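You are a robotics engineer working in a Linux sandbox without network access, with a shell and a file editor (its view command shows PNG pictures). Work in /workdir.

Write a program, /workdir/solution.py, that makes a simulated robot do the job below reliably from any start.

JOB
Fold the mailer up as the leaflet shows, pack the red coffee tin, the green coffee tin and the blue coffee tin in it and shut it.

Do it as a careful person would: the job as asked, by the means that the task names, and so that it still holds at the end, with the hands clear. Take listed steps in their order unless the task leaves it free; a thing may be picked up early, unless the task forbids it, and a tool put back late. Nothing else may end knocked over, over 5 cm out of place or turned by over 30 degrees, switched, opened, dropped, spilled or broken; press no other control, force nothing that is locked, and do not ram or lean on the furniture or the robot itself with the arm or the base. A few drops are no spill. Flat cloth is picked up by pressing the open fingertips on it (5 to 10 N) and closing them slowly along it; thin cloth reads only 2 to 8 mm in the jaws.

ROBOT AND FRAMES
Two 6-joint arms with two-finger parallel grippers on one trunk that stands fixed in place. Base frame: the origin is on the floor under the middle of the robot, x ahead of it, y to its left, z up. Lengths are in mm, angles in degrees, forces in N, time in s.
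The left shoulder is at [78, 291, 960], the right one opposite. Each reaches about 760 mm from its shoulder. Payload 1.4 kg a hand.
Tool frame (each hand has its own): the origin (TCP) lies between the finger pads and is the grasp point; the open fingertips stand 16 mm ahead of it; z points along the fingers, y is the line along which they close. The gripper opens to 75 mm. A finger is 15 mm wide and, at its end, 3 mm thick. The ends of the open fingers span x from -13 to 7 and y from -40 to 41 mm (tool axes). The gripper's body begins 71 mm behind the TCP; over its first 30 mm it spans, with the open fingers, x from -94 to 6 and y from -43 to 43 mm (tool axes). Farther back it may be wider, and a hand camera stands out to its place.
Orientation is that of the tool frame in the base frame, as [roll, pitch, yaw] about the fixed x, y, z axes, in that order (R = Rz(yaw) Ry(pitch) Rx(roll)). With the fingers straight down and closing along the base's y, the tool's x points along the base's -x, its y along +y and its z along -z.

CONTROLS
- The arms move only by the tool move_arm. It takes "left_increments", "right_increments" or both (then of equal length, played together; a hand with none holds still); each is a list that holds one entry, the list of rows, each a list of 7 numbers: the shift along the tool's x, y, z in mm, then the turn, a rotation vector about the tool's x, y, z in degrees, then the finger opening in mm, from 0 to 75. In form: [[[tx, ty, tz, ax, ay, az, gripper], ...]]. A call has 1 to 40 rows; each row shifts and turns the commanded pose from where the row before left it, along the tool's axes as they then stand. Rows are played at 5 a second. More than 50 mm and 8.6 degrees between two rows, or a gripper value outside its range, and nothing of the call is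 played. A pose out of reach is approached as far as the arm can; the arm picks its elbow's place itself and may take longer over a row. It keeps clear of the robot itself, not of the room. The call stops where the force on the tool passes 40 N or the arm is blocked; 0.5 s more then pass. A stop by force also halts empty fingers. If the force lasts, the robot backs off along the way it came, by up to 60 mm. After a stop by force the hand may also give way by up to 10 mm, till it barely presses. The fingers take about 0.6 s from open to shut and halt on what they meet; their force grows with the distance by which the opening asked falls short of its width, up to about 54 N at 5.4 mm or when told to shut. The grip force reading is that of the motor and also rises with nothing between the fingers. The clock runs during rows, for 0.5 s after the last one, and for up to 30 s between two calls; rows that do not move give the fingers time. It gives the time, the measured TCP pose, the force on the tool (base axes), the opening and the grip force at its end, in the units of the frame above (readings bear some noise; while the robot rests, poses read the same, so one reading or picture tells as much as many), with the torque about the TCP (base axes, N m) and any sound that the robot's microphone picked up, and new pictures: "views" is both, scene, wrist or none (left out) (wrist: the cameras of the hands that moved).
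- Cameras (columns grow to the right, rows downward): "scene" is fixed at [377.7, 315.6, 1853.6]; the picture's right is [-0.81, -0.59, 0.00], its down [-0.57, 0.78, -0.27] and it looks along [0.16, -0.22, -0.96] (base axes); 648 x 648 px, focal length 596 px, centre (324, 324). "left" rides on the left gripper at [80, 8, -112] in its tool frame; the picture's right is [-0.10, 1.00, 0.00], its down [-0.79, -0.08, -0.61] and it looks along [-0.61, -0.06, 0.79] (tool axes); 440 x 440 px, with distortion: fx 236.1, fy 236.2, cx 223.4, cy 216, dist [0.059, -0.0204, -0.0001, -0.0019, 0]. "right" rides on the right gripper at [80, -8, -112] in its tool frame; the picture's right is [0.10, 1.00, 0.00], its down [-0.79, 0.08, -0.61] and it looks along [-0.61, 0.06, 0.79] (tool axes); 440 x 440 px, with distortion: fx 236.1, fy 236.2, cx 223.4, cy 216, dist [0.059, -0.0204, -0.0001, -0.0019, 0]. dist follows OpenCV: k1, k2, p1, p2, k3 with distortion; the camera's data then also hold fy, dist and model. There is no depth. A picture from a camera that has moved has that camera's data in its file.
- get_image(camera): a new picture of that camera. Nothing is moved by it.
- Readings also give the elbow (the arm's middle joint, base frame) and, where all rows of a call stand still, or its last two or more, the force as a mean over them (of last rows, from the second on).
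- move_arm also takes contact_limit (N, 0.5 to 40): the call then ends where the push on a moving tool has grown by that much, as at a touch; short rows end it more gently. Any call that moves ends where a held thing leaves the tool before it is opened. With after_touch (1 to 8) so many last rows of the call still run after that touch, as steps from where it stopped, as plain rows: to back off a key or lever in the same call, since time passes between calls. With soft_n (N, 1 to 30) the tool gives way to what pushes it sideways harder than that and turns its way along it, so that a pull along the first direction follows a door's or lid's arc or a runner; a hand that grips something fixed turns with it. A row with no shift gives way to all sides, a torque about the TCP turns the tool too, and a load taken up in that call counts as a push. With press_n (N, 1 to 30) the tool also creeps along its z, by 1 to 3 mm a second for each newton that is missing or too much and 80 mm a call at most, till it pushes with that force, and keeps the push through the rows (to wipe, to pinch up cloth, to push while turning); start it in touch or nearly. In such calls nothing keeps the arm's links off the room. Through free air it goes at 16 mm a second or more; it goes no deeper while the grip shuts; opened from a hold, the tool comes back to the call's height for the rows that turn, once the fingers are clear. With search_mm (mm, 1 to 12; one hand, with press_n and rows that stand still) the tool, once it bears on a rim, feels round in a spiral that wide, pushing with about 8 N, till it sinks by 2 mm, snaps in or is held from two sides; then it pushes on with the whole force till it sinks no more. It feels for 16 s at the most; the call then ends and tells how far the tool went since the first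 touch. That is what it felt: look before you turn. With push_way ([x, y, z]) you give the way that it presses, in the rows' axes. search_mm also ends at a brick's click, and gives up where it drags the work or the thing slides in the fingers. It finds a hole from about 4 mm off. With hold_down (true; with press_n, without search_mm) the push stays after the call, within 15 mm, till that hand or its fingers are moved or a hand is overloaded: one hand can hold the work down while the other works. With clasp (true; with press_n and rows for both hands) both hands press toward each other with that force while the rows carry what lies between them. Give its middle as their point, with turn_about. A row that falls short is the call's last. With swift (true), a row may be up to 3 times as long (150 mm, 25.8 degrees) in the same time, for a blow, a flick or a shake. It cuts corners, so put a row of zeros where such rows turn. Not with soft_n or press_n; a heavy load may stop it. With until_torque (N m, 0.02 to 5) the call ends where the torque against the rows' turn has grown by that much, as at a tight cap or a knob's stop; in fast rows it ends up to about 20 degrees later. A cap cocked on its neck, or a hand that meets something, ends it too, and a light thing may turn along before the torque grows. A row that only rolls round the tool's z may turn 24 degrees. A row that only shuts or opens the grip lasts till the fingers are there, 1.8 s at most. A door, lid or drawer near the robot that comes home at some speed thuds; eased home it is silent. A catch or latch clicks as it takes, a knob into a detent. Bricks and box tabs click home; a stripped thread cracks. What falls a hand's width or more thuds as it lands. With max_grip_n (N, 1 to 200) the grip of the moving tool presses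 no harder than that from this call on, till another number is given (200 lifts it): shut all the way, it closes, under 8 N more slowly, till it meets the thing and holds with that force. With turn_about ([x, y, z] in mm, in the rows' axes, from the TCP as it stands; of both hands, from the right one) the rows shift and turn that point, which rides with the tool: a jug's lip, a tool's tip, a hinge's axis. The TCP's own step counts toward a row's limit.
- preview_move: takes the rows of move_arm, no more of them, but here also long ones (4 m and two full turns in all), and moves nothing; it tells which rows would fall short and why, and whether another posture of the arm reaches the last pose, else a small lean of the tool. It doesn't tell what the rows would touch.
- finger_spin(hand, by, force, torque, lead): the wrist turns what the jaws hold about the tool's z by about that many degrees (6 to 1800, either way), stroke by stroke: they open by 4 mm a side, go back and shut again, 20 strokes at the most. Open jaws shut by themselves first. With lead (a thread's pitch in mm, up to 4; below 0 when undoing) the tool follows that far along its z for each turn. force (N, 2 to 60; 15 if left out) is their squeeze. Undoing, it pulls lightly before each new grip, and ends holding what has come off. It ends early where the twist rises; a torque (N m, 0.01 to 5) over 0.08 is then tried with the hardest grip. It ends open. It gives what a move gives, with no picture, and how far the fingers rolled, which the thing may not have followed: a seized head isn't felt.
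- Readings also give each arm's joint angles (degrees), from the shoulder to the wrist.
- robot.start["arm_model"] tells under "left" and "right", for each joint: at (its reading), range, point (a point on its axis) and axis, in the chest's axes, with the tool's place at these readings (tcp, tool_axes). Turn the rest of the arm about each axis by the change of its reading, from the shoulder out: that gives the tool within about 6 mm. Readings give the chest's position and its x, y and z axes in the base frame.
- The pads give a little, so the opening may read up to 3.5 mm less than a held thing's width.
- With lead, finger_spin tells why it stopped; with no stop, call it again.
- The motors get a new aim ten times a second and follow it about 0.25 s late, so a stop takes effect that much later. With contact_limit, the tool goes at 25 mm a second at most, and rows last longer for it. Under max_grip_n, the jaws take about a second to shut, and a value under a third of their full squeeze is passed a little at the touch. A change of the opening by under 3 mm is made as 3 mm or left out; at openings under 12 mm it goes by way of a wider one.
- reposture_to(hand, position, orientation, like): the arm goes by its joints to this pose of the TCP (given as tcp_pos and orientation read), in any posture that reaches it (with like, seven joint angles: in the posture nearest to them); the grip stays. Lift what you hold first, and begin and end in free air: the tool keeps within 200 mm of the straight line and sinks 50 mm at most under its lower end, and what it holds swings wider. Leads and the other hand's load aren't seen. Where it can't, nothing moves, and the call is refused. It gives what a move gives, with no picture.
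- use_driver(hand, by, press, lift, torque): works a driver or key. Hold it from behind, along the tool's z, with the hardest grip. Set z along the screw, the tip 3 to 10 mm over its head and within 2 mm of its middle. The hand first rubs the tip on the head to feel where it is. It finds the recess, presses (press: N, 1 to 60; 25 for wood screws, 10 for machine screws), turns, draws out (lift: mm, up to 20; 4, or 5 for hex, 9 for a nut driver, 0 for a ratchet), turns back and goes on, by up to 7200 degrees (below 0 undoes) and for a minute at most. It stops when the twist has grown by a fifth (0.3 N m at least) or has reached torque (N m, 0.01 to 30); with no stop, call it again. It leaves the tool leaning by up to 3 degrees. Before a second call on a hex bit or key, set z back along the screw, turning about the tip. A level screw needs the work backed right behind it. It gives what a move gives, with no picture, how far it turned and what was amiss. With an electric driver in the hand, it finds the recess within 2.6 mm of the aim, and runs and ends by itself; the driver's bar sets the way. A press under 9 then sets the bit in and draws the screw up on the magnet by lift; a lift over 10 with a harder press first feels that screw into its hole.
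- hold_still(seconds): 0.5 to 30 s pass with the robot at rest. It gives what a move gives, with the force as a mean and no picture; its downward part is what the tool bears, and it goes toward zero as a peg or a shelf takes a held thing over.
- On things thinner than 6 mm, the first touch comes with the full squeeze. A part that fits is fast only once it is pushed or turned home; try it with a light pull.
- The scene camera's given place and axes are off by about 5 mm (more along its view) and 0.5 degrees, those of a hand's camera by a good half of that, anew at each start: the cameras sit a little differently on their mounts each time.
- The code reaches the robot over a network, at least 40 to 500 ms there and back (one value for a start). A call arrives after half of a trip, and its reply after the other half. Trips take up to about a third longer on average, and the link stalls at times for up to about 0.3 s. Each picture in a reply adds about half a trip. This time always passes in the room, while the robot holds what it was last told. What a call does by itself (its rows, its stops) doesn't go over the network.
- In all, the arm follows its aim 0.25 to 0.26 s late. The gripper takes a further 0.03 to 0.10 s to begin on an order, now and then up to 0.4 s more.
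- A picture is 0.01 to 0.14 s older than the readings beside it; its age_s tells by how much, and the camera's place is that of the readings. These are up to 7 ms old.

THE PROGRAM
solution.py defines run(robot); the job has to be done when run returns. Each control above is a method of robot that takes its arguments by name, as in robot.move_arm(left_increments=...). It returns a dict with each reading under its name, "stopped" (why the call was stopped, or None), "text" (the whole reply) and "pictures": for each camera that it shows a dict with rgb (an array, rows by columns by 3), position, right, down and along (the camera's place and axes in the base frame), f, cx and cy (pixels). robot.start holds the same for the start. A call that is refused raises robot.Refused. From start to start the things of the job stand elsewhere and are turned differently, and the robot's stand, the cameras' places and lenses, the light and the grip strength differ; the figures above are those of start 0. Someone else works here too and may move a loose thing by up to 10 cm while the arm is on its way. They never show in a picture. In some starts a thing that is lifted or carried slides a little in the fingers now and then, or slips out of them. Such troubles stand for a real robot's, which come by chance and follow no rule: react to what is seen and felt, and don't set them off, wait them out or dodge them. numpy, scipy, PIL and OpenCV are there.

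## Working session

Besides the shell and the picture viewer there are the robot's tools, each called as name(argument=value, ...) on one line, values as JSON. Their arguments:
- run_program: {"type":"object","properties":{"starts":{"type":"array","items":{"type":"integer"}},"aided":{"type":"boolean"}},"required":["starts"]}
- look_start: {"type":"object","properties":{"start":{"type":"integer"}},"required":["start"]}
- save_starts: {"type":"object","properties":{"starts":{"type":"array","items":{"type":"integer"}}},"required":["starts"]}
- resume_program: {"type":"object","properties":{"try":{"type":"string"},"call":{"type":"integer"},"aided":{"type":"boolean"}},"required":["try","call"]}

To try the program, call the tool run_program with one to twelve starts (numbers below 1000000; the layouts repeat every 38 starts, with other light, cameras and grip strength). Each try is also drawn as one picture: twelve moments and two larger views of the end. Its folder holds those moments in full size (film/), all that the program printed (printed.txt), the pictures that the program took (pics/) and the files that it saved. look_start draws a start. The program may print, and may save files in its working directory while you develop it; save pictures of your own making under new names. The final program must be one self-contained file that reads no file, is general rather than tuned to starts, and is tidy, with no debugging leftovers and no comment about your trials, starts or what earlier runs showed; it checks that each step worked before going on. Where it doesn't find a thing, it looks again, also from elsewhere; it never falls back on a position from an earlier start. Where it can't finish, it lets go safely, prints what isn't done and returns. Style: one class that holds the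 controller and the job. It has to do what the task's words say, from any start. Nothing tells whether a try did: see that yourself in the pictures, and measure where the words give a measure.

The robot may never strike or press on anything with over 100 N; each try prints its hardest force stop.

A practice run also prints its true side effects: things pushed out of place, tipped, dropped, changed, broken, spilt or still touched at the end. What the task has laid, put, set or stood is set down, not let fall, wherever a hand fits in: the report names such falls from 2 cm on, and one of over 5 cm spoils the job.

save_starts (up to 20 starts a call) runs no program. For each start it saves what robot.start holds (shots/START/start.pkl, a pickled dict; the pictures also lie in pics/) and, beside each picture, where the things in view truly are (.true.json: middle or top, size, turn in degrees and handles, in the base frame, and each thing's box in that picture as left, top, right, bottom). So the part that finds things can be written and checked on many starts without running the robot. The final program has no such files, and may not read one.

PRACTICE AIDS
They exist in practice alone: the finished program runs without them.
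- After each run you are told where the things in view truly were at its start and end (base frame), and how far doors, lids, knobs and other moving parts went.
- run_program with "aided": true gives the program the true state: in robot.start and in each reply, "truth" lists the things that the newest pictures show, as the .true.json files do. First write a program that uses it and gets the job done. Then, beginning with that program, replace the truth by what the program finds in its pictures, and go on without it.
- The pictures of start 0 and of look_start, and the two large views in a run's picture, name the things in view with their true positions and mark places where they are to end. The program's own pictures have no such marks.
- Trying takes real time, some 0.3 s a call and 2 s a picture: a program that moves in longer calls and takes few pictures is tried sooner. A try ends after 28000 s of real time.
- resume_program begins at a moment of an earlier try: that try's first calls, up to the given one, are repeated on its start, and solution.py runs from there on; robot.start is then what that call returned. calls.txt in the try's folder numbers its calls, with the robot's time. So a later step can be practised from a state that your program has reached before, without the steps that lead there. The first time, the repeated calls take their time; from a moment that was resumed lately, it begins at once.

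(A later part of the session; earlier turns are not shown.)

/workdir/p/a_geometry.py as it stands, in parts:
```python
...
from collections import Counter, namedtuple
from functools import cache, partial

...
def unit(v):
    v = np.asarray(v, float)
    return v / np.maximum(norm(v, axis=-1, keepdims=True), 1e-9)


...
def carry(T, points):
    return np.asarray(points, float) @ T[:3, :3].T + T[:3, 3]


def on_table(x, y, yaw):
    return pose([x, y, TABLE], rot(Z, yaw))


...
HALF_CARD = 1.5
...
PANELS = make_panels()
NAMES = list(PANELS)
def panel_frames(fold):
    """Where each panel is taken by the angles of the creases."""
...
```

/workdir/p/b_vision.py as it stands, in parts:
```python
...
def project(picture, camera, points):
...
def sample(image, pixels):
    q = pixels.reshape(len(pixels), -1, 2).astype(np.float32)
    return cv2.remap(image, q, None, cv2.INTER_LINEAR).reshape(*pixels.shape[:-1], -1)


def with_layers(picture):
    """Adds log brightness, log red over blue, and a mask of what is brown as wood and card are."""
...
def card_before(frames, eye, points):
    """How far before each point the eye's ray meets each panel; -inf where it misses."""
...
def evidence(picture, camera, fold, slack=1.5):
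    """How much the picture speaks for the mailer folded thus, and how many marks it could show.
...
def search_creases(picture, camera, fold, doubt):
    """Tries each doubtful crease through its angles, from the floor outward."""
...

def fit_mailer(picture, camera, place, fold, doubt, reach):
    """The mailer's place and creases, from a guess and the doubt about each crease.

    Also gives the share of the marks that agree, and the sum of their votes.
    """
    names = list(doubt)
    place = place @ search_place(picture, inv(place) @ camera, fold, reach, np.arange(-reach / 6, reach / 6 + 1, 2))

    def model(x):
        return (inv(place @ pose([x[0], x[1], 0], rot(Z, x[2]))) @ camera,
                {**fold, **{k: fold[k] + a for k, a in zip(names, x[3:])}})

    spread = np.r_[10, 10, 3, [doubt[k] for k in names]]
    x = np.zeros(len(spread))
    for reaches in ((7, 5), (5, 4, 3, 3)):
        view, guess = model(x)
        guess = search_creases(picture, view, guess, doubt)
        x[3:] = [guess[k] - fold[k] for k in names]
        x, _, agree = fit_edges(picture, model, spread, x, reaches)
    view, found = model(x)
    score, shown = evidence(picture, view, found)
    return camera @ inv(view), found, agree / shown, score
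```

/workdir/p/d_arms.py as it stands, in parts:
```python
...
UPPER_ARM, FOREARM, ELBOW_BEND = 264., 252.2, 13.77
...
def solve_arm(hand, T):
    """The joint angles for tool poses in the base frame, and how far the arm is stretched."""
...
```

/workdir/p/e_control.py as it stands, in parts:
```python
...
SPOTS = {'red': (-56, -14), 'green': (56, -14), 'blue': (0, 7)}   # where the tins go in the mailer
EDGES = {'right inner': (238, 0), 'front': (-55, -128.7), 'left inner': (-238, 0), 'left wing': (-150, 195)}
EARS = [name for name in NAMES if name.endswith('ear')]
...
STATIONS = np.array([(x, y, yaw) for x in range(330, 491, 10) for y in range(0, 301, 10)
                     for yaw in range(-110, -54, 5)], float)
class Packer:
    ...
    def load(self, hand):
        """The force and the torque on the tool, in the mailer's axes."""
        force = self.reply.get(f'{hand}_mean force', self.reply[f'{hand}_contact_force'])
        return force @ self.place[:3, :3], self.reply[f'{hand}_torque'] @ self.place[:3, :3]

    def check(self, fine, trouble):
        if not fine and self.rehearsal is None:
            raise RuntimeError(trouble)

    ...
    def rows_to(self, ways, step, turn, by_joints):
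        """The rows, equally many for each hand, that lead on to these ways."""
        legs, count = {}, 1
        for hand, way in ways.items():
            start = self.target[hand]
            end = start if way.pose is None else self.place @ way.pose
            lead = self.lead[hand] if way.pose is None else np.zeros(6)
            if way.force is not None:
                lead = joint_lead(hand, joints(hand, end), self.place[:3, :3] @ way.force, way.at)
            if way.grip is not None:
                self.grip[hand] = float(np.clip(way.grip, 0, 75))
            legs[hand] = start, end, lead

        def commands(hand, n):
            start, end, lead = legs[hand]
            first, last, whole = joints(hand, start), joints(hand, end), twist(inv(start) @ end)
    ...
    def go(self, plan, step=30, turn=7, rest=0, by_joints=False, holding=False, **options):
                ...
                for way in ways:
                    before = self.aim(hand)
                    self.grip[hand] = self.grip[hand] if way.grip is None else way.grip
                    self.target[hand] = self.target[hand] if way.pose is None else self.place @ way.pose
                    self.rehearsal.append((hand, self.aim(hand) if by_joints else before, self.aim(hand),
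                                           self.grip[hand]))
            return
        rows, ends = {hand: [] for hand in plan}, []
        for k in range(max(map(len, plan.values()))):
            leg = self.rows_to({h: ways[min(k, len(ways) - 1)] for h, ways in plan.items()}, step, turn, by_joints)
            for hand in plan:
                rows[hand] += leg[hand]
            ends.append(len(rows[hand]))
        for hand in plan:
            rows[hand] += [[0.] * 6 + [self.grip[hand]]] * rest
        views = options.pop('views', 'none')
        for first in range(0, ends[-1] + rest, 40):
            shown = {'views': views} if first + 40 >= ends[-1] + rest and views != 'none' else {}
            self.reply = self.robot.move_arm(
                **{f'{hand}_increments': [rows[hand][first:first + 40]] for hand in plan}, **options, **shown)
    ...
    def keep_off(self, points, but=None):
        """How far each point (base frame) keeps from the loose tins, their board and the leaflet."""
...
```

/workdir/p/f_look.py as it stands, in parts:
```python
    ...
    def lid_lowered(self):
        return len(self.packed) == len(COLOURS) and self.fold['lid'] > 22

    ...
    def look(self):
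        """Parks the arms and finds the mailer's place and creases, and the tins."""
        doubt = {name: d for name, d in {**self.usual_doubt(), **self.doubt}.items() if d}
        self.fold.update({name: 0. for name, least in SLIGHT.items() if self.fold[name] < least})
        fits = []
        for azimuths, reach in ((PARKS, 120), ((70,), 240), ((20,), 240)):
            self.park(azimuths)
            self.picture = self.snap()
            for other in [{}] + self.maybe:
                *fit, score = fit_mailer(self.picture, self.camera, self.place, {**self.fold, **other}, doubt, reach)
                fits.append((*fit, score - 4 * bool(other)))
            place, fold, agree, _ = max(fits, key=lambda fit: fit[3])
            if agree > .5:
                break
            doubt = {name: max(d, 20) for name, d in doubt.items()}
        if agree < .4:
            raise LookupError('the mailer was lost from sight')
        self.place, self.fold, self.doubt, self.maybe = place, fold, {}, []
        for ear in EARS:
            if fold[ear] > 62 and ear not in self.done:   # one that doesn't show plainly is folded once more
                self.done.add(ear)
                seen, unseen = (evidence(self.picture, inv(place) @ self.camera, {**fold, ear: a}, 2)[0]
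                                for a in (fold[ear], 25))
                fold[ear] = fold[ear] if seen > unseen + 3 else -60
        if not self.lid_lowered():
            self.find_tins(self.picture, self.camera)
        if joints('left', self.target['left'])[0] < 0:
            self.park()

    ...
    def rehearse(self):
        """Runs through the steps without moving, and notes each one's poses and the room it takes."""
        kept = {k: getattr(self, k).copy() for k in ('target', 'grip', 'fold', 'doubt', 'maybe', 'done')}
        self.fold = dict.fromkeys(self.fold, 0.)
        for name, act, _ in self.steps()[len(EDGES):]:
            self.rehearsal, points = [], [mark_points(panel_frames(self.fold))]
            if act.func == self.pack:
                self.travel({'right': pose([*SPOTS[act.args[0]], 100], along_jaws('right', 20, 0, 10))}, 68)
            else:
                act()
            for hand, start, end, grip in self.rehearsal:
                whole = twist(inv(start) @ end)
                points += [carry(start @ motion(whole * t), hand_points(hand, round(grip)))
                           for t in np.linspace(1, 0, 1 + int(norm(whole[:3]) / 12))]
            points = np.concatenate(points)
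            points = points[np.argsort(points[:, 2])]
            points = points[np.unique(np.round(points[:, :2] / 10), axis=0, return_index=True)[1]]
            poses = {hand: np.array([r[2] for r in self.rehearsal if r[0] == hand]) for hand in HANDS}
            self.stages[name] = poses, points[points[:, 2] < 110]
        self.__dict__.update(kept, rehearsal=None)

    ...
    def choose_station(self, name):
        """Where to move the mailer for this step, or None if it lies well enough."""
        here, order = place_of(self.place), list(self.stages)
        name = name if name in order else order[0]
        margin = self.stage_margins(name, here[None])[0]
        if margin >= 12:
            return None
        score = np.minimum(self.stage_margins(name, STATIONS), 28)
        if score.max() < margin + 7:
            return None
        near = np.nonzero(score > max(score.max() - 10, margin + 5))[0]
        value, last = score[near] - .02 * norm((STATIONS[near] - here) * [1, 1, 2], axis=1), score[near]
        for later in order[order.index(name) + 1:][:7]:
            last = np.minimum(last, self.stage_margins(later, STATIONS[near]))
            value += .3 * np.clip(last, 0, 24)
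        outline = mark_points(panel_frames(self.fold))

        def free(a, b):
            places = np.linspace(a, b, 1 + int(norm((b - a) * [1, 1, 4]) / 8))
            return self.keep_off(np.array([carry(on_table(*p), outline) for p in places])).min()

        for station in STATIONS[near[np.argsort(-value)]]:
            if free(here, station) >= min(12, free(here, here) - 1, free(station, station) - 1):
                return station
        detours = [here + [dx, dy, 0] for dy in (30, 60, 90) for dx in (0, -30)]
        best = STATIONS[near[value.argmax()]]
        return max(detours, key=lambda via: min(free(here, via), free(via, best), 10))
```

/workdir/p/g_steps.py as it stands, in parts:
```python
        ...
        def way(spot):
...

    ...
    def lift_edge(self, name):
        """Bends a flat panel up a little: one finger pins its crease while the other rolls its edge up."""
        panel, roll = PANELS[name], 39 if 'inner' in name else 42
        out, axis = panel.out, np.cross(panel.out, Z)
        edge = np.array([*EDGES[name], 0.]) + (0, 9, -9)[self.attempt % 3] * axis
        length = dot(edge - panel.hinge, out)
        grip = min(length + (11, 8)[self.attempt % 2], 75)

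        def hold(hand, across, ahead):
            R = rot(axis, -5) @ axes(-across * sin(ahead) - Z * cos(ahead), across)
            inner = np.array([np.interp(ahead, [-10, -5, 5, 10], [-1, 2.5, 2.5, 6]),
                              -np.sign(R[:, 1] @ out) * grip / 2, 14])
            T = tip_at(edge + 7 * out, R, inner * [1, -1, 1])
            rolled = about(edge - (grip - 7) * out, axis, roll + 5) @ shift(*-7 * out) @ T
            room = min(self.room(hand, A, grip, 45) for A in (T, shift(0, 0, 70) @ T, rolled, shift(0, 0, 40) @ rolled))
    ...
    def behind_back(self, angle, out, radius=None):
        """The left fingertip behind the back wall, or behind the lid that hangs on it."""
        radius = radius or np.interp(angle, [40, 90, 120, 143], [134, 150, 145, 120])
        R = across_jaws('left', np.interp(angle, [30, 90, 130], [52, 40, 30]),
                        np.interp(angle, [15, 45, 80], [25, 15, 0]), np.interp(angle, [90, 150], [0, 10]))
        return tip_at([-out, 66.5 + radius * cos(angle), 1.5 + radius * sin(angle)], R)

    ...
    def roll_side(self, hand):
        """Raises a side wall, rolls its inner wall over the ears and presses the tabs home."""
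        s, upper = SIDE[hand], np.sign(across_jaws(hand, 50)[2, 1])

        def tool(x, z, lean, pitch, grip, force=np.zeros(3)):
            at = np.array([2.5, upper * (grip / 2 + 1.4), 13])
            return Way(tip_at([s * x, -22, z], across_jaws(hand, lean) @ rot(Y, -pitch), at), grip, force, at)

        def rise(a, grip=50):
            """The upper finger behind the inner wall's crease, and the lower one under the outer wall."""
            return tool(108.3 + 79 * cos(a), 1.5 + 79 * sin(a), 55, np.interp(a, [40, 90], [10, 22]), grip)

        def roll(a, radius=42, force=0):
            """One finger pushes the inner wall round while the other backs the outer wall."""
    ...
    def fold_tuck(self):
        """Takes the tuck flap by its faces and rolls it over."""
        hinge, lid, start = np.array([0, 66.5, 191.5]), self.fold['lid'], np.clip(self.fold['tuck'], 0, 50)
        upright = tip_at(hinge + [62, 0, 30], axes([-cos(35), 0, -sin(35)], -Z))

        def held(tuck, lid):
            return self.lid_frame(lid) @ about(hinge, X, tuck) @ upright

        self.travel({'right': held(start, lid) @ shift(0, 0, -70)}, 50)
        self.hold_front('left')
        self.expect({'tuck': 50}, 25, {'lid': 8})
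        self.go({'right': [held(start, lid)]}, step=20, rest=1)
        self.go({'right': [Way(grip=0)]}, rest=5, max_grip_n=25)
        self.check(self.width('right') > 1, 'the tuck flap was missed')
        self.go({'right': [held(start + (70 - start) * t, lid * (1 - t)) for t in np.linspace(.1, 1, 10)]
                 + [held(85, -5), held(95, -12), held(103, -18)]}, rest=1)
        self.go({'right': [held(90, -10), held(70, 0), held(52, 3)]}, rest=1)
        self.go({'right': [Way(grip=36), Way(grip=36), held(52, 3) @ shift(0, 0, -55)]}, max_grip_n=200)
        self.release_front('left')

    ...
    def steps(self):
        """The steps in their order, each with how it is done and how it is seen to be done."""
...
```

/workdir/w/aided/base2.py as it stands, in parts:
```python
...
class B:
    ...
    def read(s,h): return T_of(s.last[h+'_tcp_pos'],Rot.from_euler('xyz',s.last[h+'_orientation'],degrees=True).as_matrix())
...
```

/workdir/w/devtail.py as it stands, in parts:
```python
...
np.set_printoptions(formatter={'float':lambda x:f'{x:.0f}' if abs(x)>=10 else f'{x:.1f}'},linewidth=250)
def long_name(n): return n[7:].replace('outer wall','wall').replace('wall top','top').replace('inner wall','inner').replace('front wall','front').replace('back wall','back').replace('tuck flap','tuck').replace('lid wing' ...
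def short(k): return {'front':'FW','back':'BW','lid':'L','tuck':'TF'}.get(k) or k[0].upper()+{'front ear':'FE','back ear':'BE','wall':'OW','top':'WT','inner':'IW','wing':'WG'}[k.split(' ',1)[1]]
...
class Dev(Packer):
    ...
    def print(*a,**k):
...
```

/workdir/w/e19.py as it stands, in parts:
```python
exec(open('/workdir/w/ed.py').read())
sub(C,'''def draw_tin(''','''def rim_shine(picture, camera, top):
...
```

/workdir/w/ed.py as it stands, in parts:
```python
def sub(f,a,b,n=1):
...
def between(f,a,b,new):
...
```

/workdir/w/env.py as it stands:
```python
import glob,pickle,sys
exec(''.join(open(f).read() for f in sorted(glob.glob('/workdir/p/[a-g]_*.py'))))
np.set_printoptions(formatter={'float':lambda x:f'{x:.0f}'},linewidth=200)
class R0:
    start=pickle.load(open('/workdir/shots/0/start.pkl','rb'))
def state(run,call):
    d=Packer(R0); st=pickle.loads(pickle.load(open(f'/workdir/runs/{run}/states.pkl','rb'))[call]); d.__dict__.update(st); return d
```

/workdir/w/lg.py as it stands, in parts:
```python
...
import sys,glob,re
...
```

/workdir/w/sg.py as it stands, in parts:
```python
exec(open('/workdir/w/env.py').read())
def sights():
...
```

```bash
cd /workdir && python3 w/lg.py 063 39 205 292 175 | grep -vE "drag:|slide:|confirm|pin:"
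```

```text
 205 raise_front:21 r [81 -15 17] e [2 5 -2] F [0 -6 24] w0 | @1,3,2 FW=162 LFE=-79 RFE=-79
 206 raise_front:22 r [79 -103 114] e [0 -1 0] F [1 -2 -1] w0 | @1,3,2 FW=90 LFE=-39 RFE=-39
# 212 look t=561 [375 263 -59] moved [0.7 2.6 1.6] agree 0.61/208 |  cpu 5
== fold the right back ear
 station [375 293 -59]
# 222 look t=590 [376 290 -60] moved [3.1 -0.4 -0.4] agree 0.59/200 |  cpu 3
 station [376 320 -60]
# 232 look t=616 [377 315 -60] moved [4.7 -2.4 -0.3] agree 0.76/222 | @0,1,0 cpu 3
 station [377 345 -60]
# 242 look t=643 [377 344 -60] moved [0.6 -0.3 -0.0] agree 0.78/233 |  cpu 3
 station [377 374 -60]
# 252 look t=669 [379 368 -60] moved [6.6 -1.3 -0.2] agree 0.79/251 | @-1,0,0 cpu 3
 258 fold_ear:20 r [163 -12 30] e [23 -132 6] F [0 1 -2] w0 | @-1,0,0
 259 fold_ear:21 r [80 20 24] e [16 -37 1] F [-2 4 -3] w0 | @-1,0,0
 260 fold_ear:22 r [178 8 90] e [2 -13 -4] F [-1 4 -2] w0 | @-1,0,0
# 266 look t=715 [379 368 -60] moved [0.2 0.2 -0.0] agree 0.78/248 | @-1,0,0 WRONG RBE:100/-34 cpu 4
== fold the right front ear
 station [340 260 -65]
# 276 look t=743 [349 265 -64] moved [-0.2 10 0.5] agree 0.61/225 | @0,1,0 WRONG RBE:103/-34 cpu 4
 282 fold_ear:20 r [121 -139 25] e [1 -1 1] F [1 -4 2] w0 | @0,1,0
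 283 fold_ear:21 r [66 -54 24] e [2 4 0] F [-1 4 -1] w0 | @0,1,0 FW=82 RFE=164
 284 fold_ear:22 r [175 -21 92] e [-2 0 -1] F [0 -1 -2] w0 | @0,1,0 RFE=84
# 290 look t=786 [351 265 -64] moved [0.7 1.7 -0.0] agree 0.68/232 | @-1,0,0 WRONG RBE:102/-34 cpu 4
== fold the left back ear
 station [350 260 -80]
```

```bash
cd /workdir && python3 w/lg.py 063 64 178 232 150 | grep -vE "confirm|pin:" | head -48; echo; python3 w/lg.py 063 39 440 500 160 | grep -E "look|==|!!|roll_side:(3[5-9]|4)" | head -30
```

```text
# 182 look t=480 [352 177 -82] moved [-0.0 0.2 0.0] agree 0.73/195 | BW=92 L=2 WRONG RBE:-39/-34 cpu 4
== raise the front wall
 station [440 190 -80]
 185 drag:21 l [-146 -45 15] e [-1 0 1] F [0 1 2] w0
 185 drag:21 r [146 -42 14] e [1 3 0] F [0 -1 2] w0
 186 drag:22 l [-147 -46 2] e [-2 -1 -1] F [0 -1 13] w0
 186 drag:22 r [145 -45 4] e [0 0 1] F [-1 0 11] w0
 187 drag:25 l [-151 4 2] e [-6 29 -1] F [1 -3 4] w0 | @-2,30,-1
 187 drag:25 r [146 -15 3] e [1 6 0] F [2 -5 11] w0 | @-2,30,-1
 188 drag:33 l [-151 5 14] e [0 0 -1] F [0 0 -1] w0 | @-1,32,-2
 188 drag:33 r [145 -14 14] e [-1 1 -1] F [-1 0 0] w0 | @-1,32,-2
 189 drag:34 l [-150 0 93] e [1 -5 0] F [-1 0 -1] w0 | @-1,32,-2
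 189 drag:34 r [146 -15 89] e [0 0 -4] F [1 0 -2] w0 | @-1,32,-2
# 197 look t=524 [383 182 -84] moved [-0.7 8.9 -2.3] agree 0.77/206 | @0,0,-1 BW=88 WRONG RBE:-39/-34 cpu 3
 station [440 190 -80]
 200 drag:21 l [-147 -46 16] e [-2 -2 2] F [-1 -1 1] w0 | @0,0,-1
 200 drag:21 r [145 -45 17] e [0 0 3] F [0 -1 1] w0 | @0,0,-1
 201 drag:22 l [-148 -45 2] e [-3 0 -1] F [1 -2 8] w0 | @0,0,-1
 201 drag:22 r [148 -45 1] e [3 0 -2] F [-2 1 10] w0 | @0,0,-1
 202 drag:25 l [-149 -3 2] e [-4 26 -1] F [-1 -2 7] w0 | @-2,32,-1
 202 drag:25 r [148 -8 1] e [3 15 -2] F [2 -2 8] w0 | @-2,32,-1
 203 drag:25 l [-149 0 1] e [-5 13 -2] F [-2 -1 15] w0 | @-2,33,-1
 203 drag:25 r [149 -7 1] e [3 -7 -2] F [1 -7 10] w0 | @-2,33,-1
 204 drag:25 l [-147 -1 2] e [-4 -4 -1] F [-4 0 10] w0 | @-2,38,1
 204 drag:25 r [149 18 0] e [2 -5 -3] F [4 -7 10] w0 | @-2,38,1
 205 drag:25 l [-147 0 1] e [-4 -3 -2] F [-6 -1 13] w0 | @-2,39,1
 205 drag:25 r [149 21 0] e [2 -2 -3] F [0 -2 12] w0 | @-2,39,1
 206 drag:33 l [-148 0 14] e [-1 0 -1] F [-1 0 -1] w0 | @-2,39,1
 206 drag:33 r [149 21 14] e [0 0 -1] F [-2 2 0] w0 | @-2,39,1
 207 drag:34 l [-149 1 92] e [-2 1 -1] F [0 4 -1] w0 | @-2,39,1
 207 drag:34 r [147 23 93] e [-1 1 0] F [2 -4 -1] w0 | @-2,39,1
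# 215 look t=573 [420 187 -82] moved [-0.8 -20 -2.2] agree 0.80/211 | @0,1,0 L=-1 WRONG BW:80/88 RBE:-39/-33 cpu 3
 station [440 190 -80]
 218 drag:21 l [-144 -45 14] e [1 0 0] F [0 2 0] w0 | @0,1,0
 218 drag:21 r [147 -46 15] e [2 -1 1] F [2 -3 0] w0 | @0,1,0
 219 drag:22 l [-144 -45 2] e [1 0 -1] F [0 -1 8] w0 | @0,1,0
 219 drag:22 r [148 -45 0] e [3 0 -2] F [1 -1 8] w0 | @0,1,0
 220 drag:25 l [-142 -26 2] e [2 12 -1] F [0 -6 9] w0 | @0,21,1
 220 drag:25 r [150 -16 1] e [4 16 -2] F [1 -3 9] w0 | @0,21,1
 221 drag:25 l [-142 -25 2] e [1 6 -1] F [-1 -3 9] w0 | @0,21,1
 221 drag:25 r [150 -15 0] e [3 4 -3] F [2 -6 7] w0 | @0,21,1
 222 drag:25 l [-143 -24 2] e [0 7 -1] F [0 1 10] w0 | @0,21,1
 222 drag:25 r [149 -16 0] e [2 4 -3] F [4 -5 10] w0 | @0,21,1
 223 drag:33 l [-143 -25 14] e [0 -1 -1] F [0 0 -1] w0 | @0,21,1
 223 drag:33 r [148 -15 13] e [-1 1 -2] F [-2 4 -1] w0 | @0,21,1
 224 drag:34 l [-142 -25 92] e [0 -1 -1] F [0 0 -1] w0 | @0,21,1
 224 drag:34 r [149 -16 89] e [0 0 -4] F [1 -3 -1] w0 | @0,21,1
# 232 look t=618 [441 190 -81] moved [-0.1 1.0 -1.4] agree 0.79/201 | WRONG BW:80/88 RBE:-39/-33 cpu 3

 444 roll_side:35 l [-83 -17 29] e [2 5 1] F [0 -1 2] w23 | @1,0,-1 LIW=67 LWT=94
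 445 roll_side:36 l [-103 -17 30] e [2 4 1] F [0 3 -4] w9 | @1,0,-1 LIW=110 LWT=70
 446 roll_side:40 l [-103 -17 30] e [2 4 1] F [1 5 -3] w9 | @1,0,-1
 447 roll_side:43 l [-103 -17 29] e [2 4 -1] F [0 2 16] w9 | @1,0,-1
 448 roll_side:43 l [-104 -19 28] e [1 3 -2] F [1 3 18] w9 | @1,0,-1
 449 roll_side:44 l [-104 -17 29] e [1 4 3] F [-1 -4 10] w9 | @1,0,-1 LIW=108 LWT=72
 450 roll_side:49 l [-62 -21 63] e [0 1 -2] F [1 2 0] w54 | @1,0,-1 LWT=69
# 458 look t=1261 [359 70 -98] moved [0.2 0.3 -0.7] agree 0.65/133 0.45/95 0.65/133 0.32/51 | @2,0,0 LBE=87 LFE=86 LIW=65 LOW=51 LWT=49 WRONG LWG:-13/-3 RBE:90/
== lock the left side
 470 roll_side:35 l [-84 -21 28] e [1 1 1] F [-1 -1 3] w25 | @2,0,0 LIW=89 LOW=88 LWT=71
 471 roll_side:36 l [-103 -21 29] e [2 1 -1] F [0 -1 0] w9 | @2,0,0 LIW=109
 472 roll_side:40 l [-103 -21 29] e [2 1 -1] F [0 -1 0] w9 | @2,0,0
 473 roll_side:43 l [-105 -23 27] e [0 -1 -3] F [0 -2 23] w9 | @2,0,0
 474 roll_side:43 l [-105 -23 26] e [0 -1 -4] F [2 3 21] w9 | @2,0,0 LIW=107 LWT=73
 475 roll_side:44 l [-104 -21 28] e [1 1 2] F [-1 -4 10] w9 | @2,0,0
 476 roll_side:49 l [-62 -22 64] e [0 0 -1] F [0 1 0] w54 | @2,0,0 LIW=105
# 484 look t=1335 [360 70 -98] moved [0.3 0.2 -0.5] agree 0.57/125 0.59/119 0.45/104 0.48/105 | @1,0,0 WRONG LFE:84/90 LOW:97/90 LWT:-7/74 LIW:-15/105 RBE:90/-6
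== lock the left side
 496 roll_side:35 l [-84 -22 29] e [1 0 2] F [-1 -2 1] w25 click, click | @1,0,0
 497 roll_side:36 l [-103 -23 30] e [2 -1 0] F [1 3 0] w9 | @1,0,0
 498 roll_side:40 l [-103 -23 30] e [2 -1 0] F [0 3 0] w9 | @1,0,0 FW=89
 499 roll_side:44 l [-103 -23 29] e [2 -2 3] F [-2 -3 13] w9 | @1,0,0
```

```bash
cd /workdir && cat w/lk.py && python3 w/lk.py 063_start39 266 290 350
```

```text
"""lk.py run call : overlay of the state at a look on that look's own picture"""
exec(open('/workdir/w/ov.py').read().split("if __name__")[0])
run=sys.argv[1]; out=[]
looks=pickle.load(open(f'/workdir/runs/{run}/looks.pkl','rb'))
for call in map(int,sys.argv[2:]):
    d=state(run,call); n,p,*_=[l for l in looks if l[0]<=call][-1]
    out.append(overlay(with_layers(p),d,2 if len(sys.argv)>3 else 3))
Image.fromarray(np.vstack(out)).save('/workdir/w/m.png')
```

View /workdir/w/m.png

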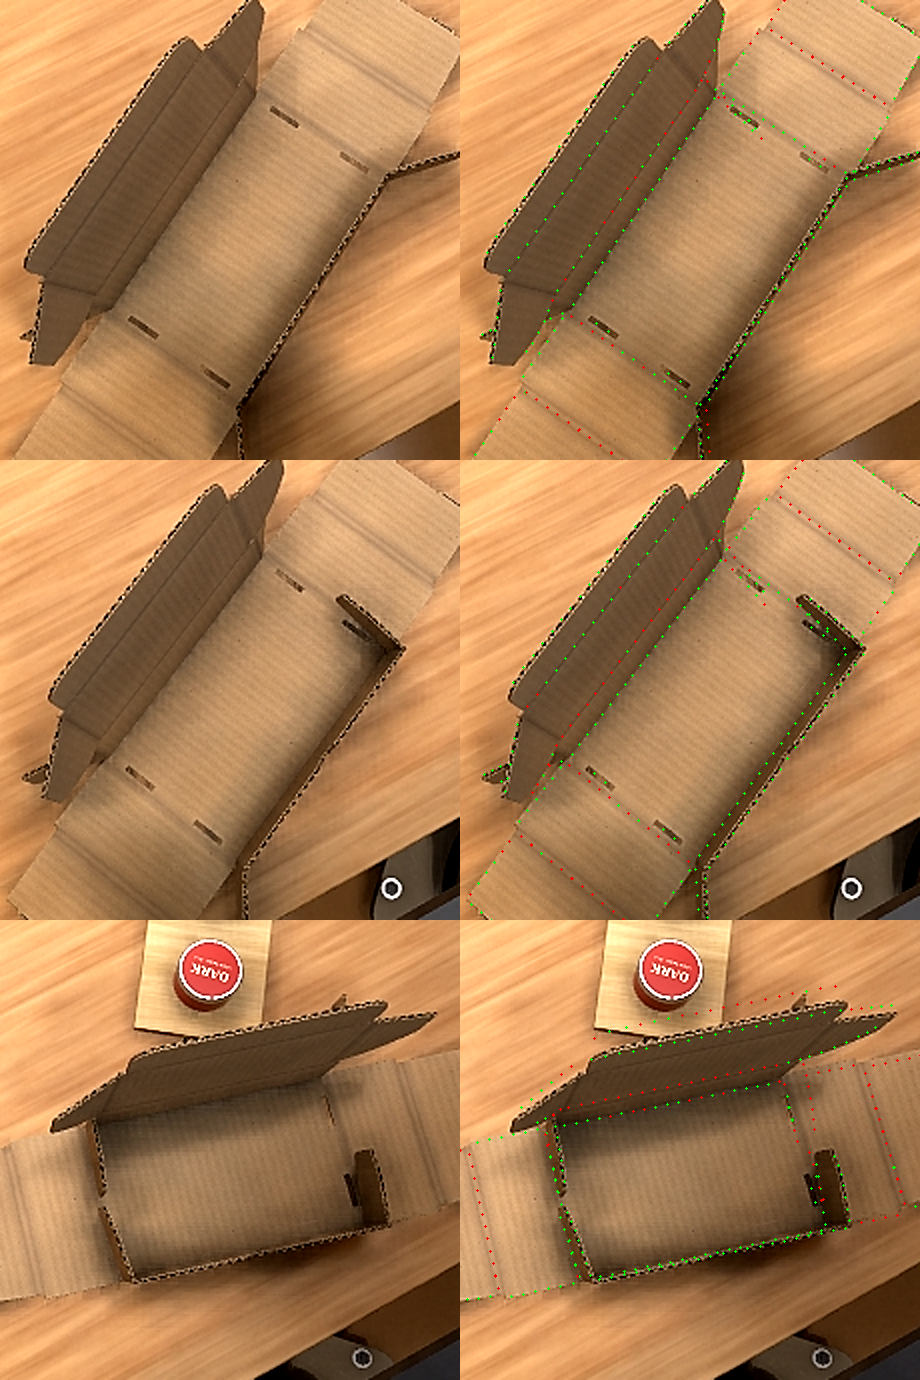

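```bash
cd /workdir && cat > w/ear2.py <<'E'
exec(open('/workdir/w/env.py').read())
def long_name(n): return n[7:].replace('outer wall','wall').replace('wall top','top').replace('inner wall','inner').replace('front wall','front').replace('back wall','back').replace('tuck flap','tuck').replace('lid wing','wing')
out=[]
for f in sorted(sum((glob.glob(f'runs/{r}_*/looks.pkl') for r in sys.argv[1:]),[])):
    S=pickle.load(open(f.replace('looks','states'),'rb')); L=pickle.load(open(f,'rb')); last=None
    for n in sorted(S):
        st=pickle.loads(S[n]); fold=st['fold']; true=st['true']
        if fold['front']<60 or not any(k in st['name'] for k in ('ear','raise the front')): continue
        ls=[l for l in L if l[0]<=n]
        if not ls: continue
        p=with_layers(ls[-1][1]); view=inv(st['place'])@st['camera']
        for ear in EARS:
            if ear not in true: continue
            if true[ear]>62:
                if ear not in st['name']: continue
                fo=dict(fold); 
                if fo[ear]<62: fo[ear]=true[ear]
            else:
                fo=search_creases(p,view,{**fold,ear:86},{ear:40})
                if fo[ear]<62: out.append((f[5:16],n,ear,true[ear],None,None,None)); continue
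            out.append((f[5:16],n,ear,true[ear],{k:v for k,v in p.items() if k!='layers'},view,fo))
pickle.dump(out,open('w/ears.pkl','wb')); print(len(out),sum(o[3]>62 for o in out),sum(o[3]<62 and o[4] is not None for o in out))
E
time python3 w/ear2.py 054 059 063
```

```text
495 102 238
real	3m40.276s
user	3m50.543s
sys	0m6.224s
```

```bash
cd /workdir && cat > w/ear3.py <<'E'
exec(open('/workdir/w/env.py').read())
D=[o for o in pickle.load(open('w/ears.pkl','rb')) if o[4] is not None]
def stat(p,view,fold,ear,q=25):
    frames=panel_frames(fold); o=PANELS[ear].outline; s,f=np.sign(o[0,:2]); T=frames[NAMES.index(ear)]
    x=np.arange(112,163,4.); edge=np.column_stack([s*x,f*np.interp(x,[105,143,166],[127,124.5,112]),0*x+1.5])
    at=carry(T,edge); eye=view[:3,3]
    seen=card_before(frames,eye,at).max(0)<3
    pix=project(p,view,at); along=unit(np.gradient(pix,axis=0)); sc=(p['f']/((at-eye)@view[:3,2]))[:,None]
    across=along[:,::-1]*[1,-1]
    g=pix[:,None,None]+(across*sc)[:,None,None]*np.arange(-5,5.1,.5)[:,None,None]+(along*sc)[:,None,None]*np.arange(-2,2.1)[:,None]
    v=sample(p['layers'],g); c=np.ptp(v[...,0],axis=(1,2)); ok=seen
    return (np.percentile(c[ok],q) if ok.sum()>4 else np.nan), ok.sum()
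R=[]
for name,n,ear,true,p,view,fo in D:
    p=with_layers(p); e1,e0=(evidence(p,view,{**fo,ear:a},2)[0] for a in (fo[ear],25))
    R.append((true>62,*stat(p,view,fo,ear),e1-e0,name,n,ear,true,fo[ear]))
pickle.dump(R,open('w/ears2.pkl','wb'))
for pos in (True,False):
    r=sorted([x for x in R if x[0]==pos and np.isfinite(x[1])],key=lambda x:x[1]*(1 if pos else -1))
    print(pos,len(r),'nan',sum(x[0]==pos and not np.isfinite(x[1]) for x in R),'old test passes',sum(x[3]>3 for x in R if x[0]==pos))
    for x in r[:12]: print(f'  {x[1]:.2f} n{x[2]} ev{x[3]:.0f}',*x[4:7],f'{x[7]:.0f}/{x[8]:.0f}')
    print(np.percentile([x[1] for x in r],[10,25,50,75,90])*100)
E
python3 w/ear3.py
```

```text
True 102 nan 0 old test passes 100
  0.15 n13 ev9 054_start13 195 right front ear 87/79
  0.17 n13 ev8 054_start2/ 221 right front ear 88/81
  0.22 n13 ev6 059_start38 233 right back ear 88/77
  0.26 n13 ev13 059_start50 198 right back ear 88/89
  0.26 n13 ev7 059_start46 252 left front ear 84/84
  0.27 n13 ev6 054_start7/ 231 left front ear 87/85
  0.28 n13 ev16 063_start66 210 right back ear 88/88
  0.28 n13 ev9 054_start3/ 220 right front ear 85/77
  0.32 n13 ev4 059_start38 247 right front ear 85/82
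  0.32 n13 ev15 054_start7/ 195 right back ear 90/91
  0.33 n13 ev9 063_start66 262 left front ear 83/83
  0.33 n13 ev16 059_start54 217 right back ear 88/89
[33 39 52 75 87]
False 238 nan 0 old test passes 144
  0.32 n13 ev6 063_start39 242 right back ear -34/103
  0.30 n13 ev5 063_start39 232 left back ear -34/100
  0.30 n13 ev8 063_start39 242 left back ear -34/103
  0.28 n13 ev8 063_start39 232 right back ear -34/103
  0.27 n13 ev4 059_start50 212 left back ear -34/130
  0.27 n13 ev8 063_start39 276 right back ear -34/103
  0.27 n13 ev5 059_start50 198 left back ear -34/133
  0.27 n13 ev6 059_start52 184 left back ear -33/94
  0.26 n13 ev7 063_start39 222 right back ear -34/103
  0.26 n13 ev7 063_start39 290 left back ear -34/103
  0.26 n13 ev7 063_start52 200 left back ear -33/94
  0.25 n13 ev5 063_start39 222 left back ear -34/100
[8 10 13 16 22]
```

```bash
cd /workdir && cat > w/ear4.py <<'E'
exec(open('/workdir/w/env.py').read())
D=[o for o in pickle.load(open('w/ears.pkl','rb')) if o[4] is not None]
def prof(p,view,fold,ear):
    frames=panel_frames(fold); o=PANELS[ear].outline; s,f=np.sign(o[0,:2]); T=frames[NAMES.index(ear)]
    x=np.arange(112,163,4.); edge=np.column_stack([s*x,f*np.interp(x,[105,143,166],[127,124.5,112]),0*x+1.5])
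    at=carry(T,edge); box=np.array([(i,j,0) for i in np.arange(-6,6.1) for j in (-2,-1,0,1,2)]); box=box[:,[1,2,0]]@T[:3,:3].T
    return sample(p['layers'],project(p,view,at[:,None]+box))[...,0]
V=[]
for name,n,ear,true,p,view,fo in D:
    p=with_layers(p); r={}
    for lab,angs in (('fit',[fo[ear]]),('scan',range(72,101,4))):
        vs=[np.ptp(prof(p,view,{**fo,ear:a},ear),axis=1) for a in angs]
        base=np.median(np.ptp(prof(p,view,{**fo,ear:135},ear),axis=1))
        for q in (10,25,40):
            m=max(np.percentile(v,q) for v in vs); r[lab,q,'abs']=m; r[lab,q,'rel']=m/(base+.1)
    V.append((true>62,r))
for k in V[0][1]:
    P=np.sort([r[k] for t,r in V if t]); N=np.sort([r[k] for t,r in V if not t])[::-1]
    print(k,'pos low',*[f'{v:.2f}' for v in P[[0,1,2,5,10,50]]],'| neg high',*[f'{v:.2f}' for v in N[[0,2,5,12,24,120]]],'| pos under neg max',(P<N[0]).sum(),(P<N[5]).sum())
E
python3 w/ear4.py
```

```text
('fit', 10, 'abs') pos low 0.16 0.20 0.22 0.24 0.26 0.47 | neg high 0.22 0.20 0.19 0.17 0.16 0.12 | pos under neg max 3 1
('fit', 10, 'rel') pos low 0.61 0.71 0.74 0.78 0.95 1.54 | neg high 0.79 0.79 0.75 0.67 0.60 0.42 | pos under neg max 6 3
('fit', 25, 'abs') pos low 0.23 0.28 0.28 0.31 0.33 0.53 | neg high 0.36 0.35 0.30 0.26 0.22 0.15 | pos under neg max 16 5
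('fit', 25, 'rel') pos low 0.84 0.84 0.93 1.06 1.15 1.88 | neg high 1.26 1.09 0.95 0.92 0.82 0.51 | pos under neg max 19 3
('fit', 40, 'abs') pos low 0.26 0.31 0.31 0.34 0.37 0.60 | neg high 0.48 0.47 0.41 0.37 0.31 0.18 | pos under neg max 30 18
('fit', 40, 'rel') pos low 0.86 0.93 1.07 1.19 1.23 2.07 | neg high 1.69 1.62 1.49 1.25 1.14 0.65 | pos under neg max 32 20
('scan', 10, 'abs') pos low 0.24 0.25 0.26 0.32 0.34 0.54 | neg high 0.22 0.21 0.19 0.19 0.18 0.14 | pos under neg max 0 0
('scan', 10, 'rel') pos low 0.85 0.90 1.00 1.04 1.11 1.85 | neg high 1.01 0.86 0.81 0.75 0.70 0.52 | pos under neg max 3 0
('scan', 25, 'abs') pos low 0.29 0.33 0.34 0.35 0.38 0.60 | neg high 0.37 0.32 0.30 0.26 0.24 0.17 | pos under neg max 8 1
('scan', 25, 'rel') pos low 0.92 1.04 1.09 1.17 1.26 2.09 | neg high 1.35 1.21 1.10 0.98 0.90 0.63 | pos under neg max 19 3
('scan', 40, 'abs') pos low 0.31 0.35 0.36 0.38 0.43 0.65 | neg high 0.48 0.45 0.44 0.39 0.34 0.20 | pos under neg max 21 14
('scan', 40, 'rel') pos low 0.96 1.11 1.18 1.27 1.40 2.30 | neg high 1.78 1.63 1.57 1.35 1.18 0.73 | pos under neg max 30 22
```

```bash
cd /workdir && cat > w/e20.py <<'E'
exec(open('/workdir/w/ed.py').read())
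sub(B,'''def fit_mailer(''','''def find_ear(picture, camera, fold, ear):
    """The contrast along the whole upper edge of an ear, and the angle near square at which it is greatest."""
    edge = np.array([(x, np.interp(x, [105, 143, 166], [127, 124.5, 112]), HALF_CARD) for x in range(112, 163, 4)])
    edge[:, :2] *= np.sign(PANELS[ear].outline[0, :2])
    patches = edge[:, None] + [(x, 0, z) for x in range(-2, 3) for z in range(-6, 7)]

    def contrast(angle):
        points = carry(panel_frames({**fold, ear: angle})[NAMES.index(ear)], patches)
        return np.percentile(np.ptp(sample(picture['layers'], project(picture, camera, points))[..., 0], axis=1), 10)

    return max((contrast(angle), angle) for angle in range(72, 101, 4))


def fit_mailer(''')
between(F,'''        for ear in EARS:
''','''        if not self.lid_lowered():
''','''        for ear in EARS:
            if doubt.get(ear, 0) >= 40:   # just swung in; unless it shows plainly, it is swung in again
                contrast, angle = find_ear(self.picture, inv(place) @ self.camera, fold, ear)
                fold[ear] = angle if contrast > .27 * .8 ** self.attempts[ear] else -60
                self.attempts[ear] += 1
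''')
sub(F,'''        kept = {k: getattr(self, k).copy() for k in ('target', 'grip', 'fold', 'doubt', 'maybe', 'done')}
        self.fold = dict.fromkeys(self.fold, 0.)
        for name, act, _ in self.steps()[len(EDGES):]:
''','''        kept = deepcopy({k: v for k, v in vars(self).items() if k not in ('robot', 'stages')})
        self.place, self.tins, self.board, self.leaflet = on_table(420, 150, -85), {}, None, None
        for name, act, _ in self.steps():
''')
sub(F,'''        self.__dict__.update(kept, rehearsal=None)''','''        vars(self).update(kept)''')
sub(F,'''        name = name if name in order else order[0]
''','')
between(F,'''        def free(a, b):
''',None,'''        def gap(*places):
            return self.keep_off(np.array([carry(on_table(*p), outline) for p in places])).min()

        def length(a, b):
            return norm((b - a) * [1, 1, 4])

        def clear(a, b):
            return gap(*np.linspace(a, b, 1 + int(length(a, b) / 8))) >= min(12, gap(a) - 1, gap(b) - 1)

        stations = STATIONS[near[np.argsort(-value)]]
        for station in stations:
            if clear(here, station):
                return station
        vias = sorted(STATIONS[::7], key=lambda via: length(here, via) + length(via, stations[0]))
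        return next((via for via in vias if gap(via) > 25 and clear(here, via) and clear(via, stations[0])), None)
''') if 0 else None
s=open(F).read(); i=s.index('        def free(a, b):\n')
open(F,'w').write(s[:i]+'''        def gap(*places):
            return self.keep_off(np.array([carry(on_table(*p), outline) for p in places])).min()

        def length(a, b):
            return norm((b - a) * [1, 1, 4])

        def clear(a, b):
            return gap(*np.linspace(a, b, 1 + int(length(a, b) / 8))) >= min(12, gap(a) - 1, gap(b) - 1)

        stations = STATIONS[near[np.argsort(-value)]]
        for station in stations:
            if clear(here, station):
                return station
        vias = sorted(STATIONS[::7], key=lambda via: length(here, via) + length(via, stations[0]))
        return next((via for via in vias if gap(via) > 25 and clear(here, via) and clear(via, stations[0])), None)
''')
sub(F,"deepcopy({k: v for k, v in vars(self).items() if k not in ('robot', 'stages')})","{k: copy(getattr(self, k)) for k in ('place', 'tins', 'board', 'leaflet', 'target', 'grip',\n                                                   'fold', 'doubt', 'maybe', 'done', 'rehearsal')}")
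sub(A,"from functools","from copy import copy\nfrom functools")
sub(F,"on_table(420, 150, -85), {}, None, None\n","on_table(420, 150, -85), {}, None, None\n        self.fold = dict.fromkeys(self.fold, 0.)\n")
# reach check and clean failure
sub(E,'''            lead = self.lead[hand] if way.pose is None else np.zeros(6)
''','''            self.check(solve_arm(hand, end)[1] < UPPER_ARM + FOREARM + 10, 'too far off for the arm')
            lead = self.lead[hand] if way.pose is None else np.zeros(6)
''')
sub(E,'''        for k in range(max(map(len, plan.values()))):
            leg = self.rows_to({h: ways[min(k, len(ways) - 1)] for h, ways in plan.items()}, step, turn, by_joints)
            for hand in plan:
''','''        before = [dict(state) for state in (self.command, self.target, self.lead, self.grip)]
        for k in range(max(map(len, plan.values()))):
            try:
                leg = self.rows_to({h: ways[min(k, len(ways) - 1)] for h, ways in plan.items()}, step, turn, by_joints)
            except RuntimeError:
                self.command, self.target, self.lead, self.grip = before
                raise
            for hand in plan:
''')
sub(G,'''        panel, roll = PANELS[name], 39 if 'inner' in name else 42
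''','''        panel, (*edge, beyond, roll) = PANELS[name], EDGES[name]
''')
sub(G,"edge = np.array([*EDGES[name], 0.]) +","edge = np.array([*edge, 0.]) +")
sub(G,"grip = min(length + (11, 8)[self.attempt % 2], 75)","grip = length + beyond - 2 * (self.attempt % 2)")
sub(E,"EDGES = {'right inner': (238, 0), 'front': (-55, -128.7), 'left inner': (-238, 0), 'left wing': (-150, 195)}",
"""# The edges that are lifted first: x, y, how much wider than the panel the jaws open, and how far they roll.
EDGES = {'right inner': (238, 0, 10.5, 39), 'front': (-55, -128.7, 8, 42),
         'left inner': (-238, 0, 10.5, 39), 'left wing': (-150, 195, 9.5, 42)}""")
E
cat w/ed.py; python3 w/e20.py && sed -n '/def look/,/def confirm/p' p/f_look.py | tail -16 && (python3 w/mock2.py 0 3 8 16 21 26 27 > w/o1.txt 2>&1 &) ; python3 w/mock2.py 28 30 1 17 36 2 14 > w/o2.txt 2>&1; sleep 15; cat w/o1.txt w/o2.txt | grep -v "^The mailer is"
```

```text
def sub(f,a,b,n=1):
    s=open(f).read(); assert s.count(a)>=1,(f,a)
    if n: assert s.count(a)==n,(f,a,s.count(a))
    open(f,'w').write(s.replace(a,b))
def between(f,a,b,new):
    s=open(f).read(); i=s.index(a); j=s.index(b,i) if b else len(s); open(f,'w').write(s[:i]+new+s[j:])
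A,B,C,D,E,F,G=['/workdir/p/'+x+'.py' for x in 'a_geometry b_vision c_things d_arms e_control f_look g_steps'.split()]
T='/workdir/w/devtail.py'
                break
            doubt = {name: max(d, 20) for name, d in doubt.items()}
        if agree < .4:
            raise LookupError('the mailer was lost from sight')
        self.place, self.fold, self.doubt, self.maybe = place, fold, {}, []
        for ear in EARS:
            if doubt.get(ear, 0) >= 40:   # just swung in; unless it shows plainly, it is swung in again
                contrast, angle = find_ear(self.picture, inv(place) @ self.camera, fold, ear)
                fold[ear] = angle if contrast > .27 * .8 ** self.attempts[ear] else -60
                self.attempts[ear] += 1
        if not self.lid_lowered():
            self.find_tins(self.picture, self.camera)
        if joints('left', self.target['left'])[0] < 0:
            self.park()

    def confirm(self):
0 calls 328 t 1052 cpu 35 [lift right: [390 170 -80]] [raise fron: [420 220 -80]] [fold left : [380 30 -100]] [square bac: [380 0 -100]] red:r40>table red:r15 green:r25 blue:r35 [fold tuck : [380 60 -80]]
3 calls 322 t 1029 cpu 35 [lift right: [380 190 -80]] [raise fron: [420 230 -80]] [fold left : [440 190 -75]] [square bac: [360 190 -80]] [lock left : [380 80 -90]] red:r20 green:r0 blue:r35
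      crease the back wall/r/off:0; lock the left side/r/off:0;
8 calls 333 t 1061 cpu 37 [lift right: [360 130 -90]] [raise fron: [430 180 -105]] [fold right: [410 220 -80]] [fold left : [450 200 -75]] [square bac: [350 200 -80]] [square fro: [380 90 -100]] red:r20 green:r0 blue:r35 [fold left : [390 70 -90]]
      lift the right inner edge/l/off:3; raise the back wall/r/reach:-1;
16 calls 329 t 1050 cpu 34 [lift right: [360 130 -90]] [raise fron: [430 200 -85]] [fold left : [440 190 -75]] [square bac: [390 180 -85]] [lock right: [360 110 -90]] red:r20 green:r0 blue:r35 [fold left : [400 50 -90]]
      raise the back wall/r/reach:-1;
  tins 2 3
21 calls 335 t 1072 cpu 38 [lift right: [360 200 -90]] [raise back: [360 200 -60]] [raise fron: [430 220 -85]] [fold left : [440 210 -75]] [square bac: [350 200 -80]] [square fro: [380 200 -80]] <lock the right side:8> [pack red t: [380 80 -90]] red:r20 green:r0 blue:r35
      crease the back wall/l/reach:-5; fold the left back ear/l/reach:3;
  tins 2 3
26 calls 324 t 1030 cpu 39 [lift front: [400 210 -75]] [raise fron: [420 220 -80]] [fold left : [410 130 -85]] [square bac: [350 190 -80]] [square fro: [380 70 -90]] red:r20 green:r0 blue:r5
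      drag/r/reach:1; raise the front wall/r/reach:0;
27 calls 331 t 1063 cpu 41 [lift front: [390 210 -75]] [raise fron: [440 240 -90]] [fold right: [330 130 -95]] [fold right: [410 60 -95]] [square bac: [370 50 -110]] [square fro: [390 50 -95]] red:r35 green:r20 blue:r35 [fold tuck : [380 60 -80]]
28 calls 325 t 1051 cpu 40 [lift front: [400 210 -75]] [raise fron: [430 220 -80]] [fold left : [450 200 -75]] [square bac: [350 200 -80]] [square fro: [380 200 -80]] [pack red t: [370 80 -85]] red:r15 green:r30 blue:r5
      lift the right inner edge/l/reach:-8; drag/r/reach:-8; raise the front wall/r/reach:-8;
  tins 1 3
30 calls 344 t 1107 cpu 47 [lift front: [350 210 -105]] [raise back: [360 210 -60]] [raise fron: [430 230 -80]] [fold right: [380 240 -75]] [fold left : [430 200 -75]] [square bac: [390 200 -85]] [lock right: [330 220 -70]] [lock left : [370 100 -85]] red:r20 green:r0 blue:r10 [shut lid: [370 60 -80]]
      crease the back wall/l/reach:-4; lock the left side/r/off:0;
1 calls 372 t 1186 cpu 49 [lift right: [360 180 -90]] [raise back: [380 260 -65]] [raise fron: [420 260 -80]] [fold right: [350 210 -85]] [fold right: [330 50 -95]] [fold right: [360 210 -80]] [fold left : [350 0 -110]] [square fro: [380 100 -100]] [lock left : [370 80 -90]] red:r15 green:r25 blue:r40>table blue:r35 [shut lid: [360 70 -75]]
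      lift the right inner edge/l/off:0; crease the back wall/r/off:0;
17 calls 351 t 1133 cpu 49 [lift right: [360 260 -110]] [lift right: [370 190 -90]] [raise back: [340 200 -80]] [raise fron: [420 250 -80]] [fold right: [380 230 -75]] [fold left : [350 210 -85]] [fold left : [360 10 -105]] [square fro: [380 100 -100]] [lock left : [370 80 -90]] red:r35 green:r20 blue:r35 [shut lid: [380 80 -90]]
      drag/r/reach:4; lift the right inner edge/l/off:0;
  tins 1 3
36 calls 351 t 1122 cpu 53 [lift right: [350 170 -90]] [lift front: [340 220 -110]] [raise back: [360 220 -60]] [raise fron: [430 240 -80]] [fold right: [350 240 -70]] [fold left : [430 200 -75]] [square bac: [360 200 -80]] [lock right: [330 210 -70]] [lock left : [390 70 -90]] red:r20 green:r0 blue:r35
      crease the back wall/l/reach:-4;
2 calls 318 t 1001 cpu 36 [lift right: [380 160 -85]] [raise fron: [440 80 -110]] [fold left : [390 0 -100]] red:r25 green:r20 blue:r35 [fold tuck : [380 60 -80]]
14 calls 316 t 988 cpu 33 [lift right: [410 160 -80]] [square bac: [380 80 -90]] red:r20 green:r20 blue:r40>table blue:r35
```

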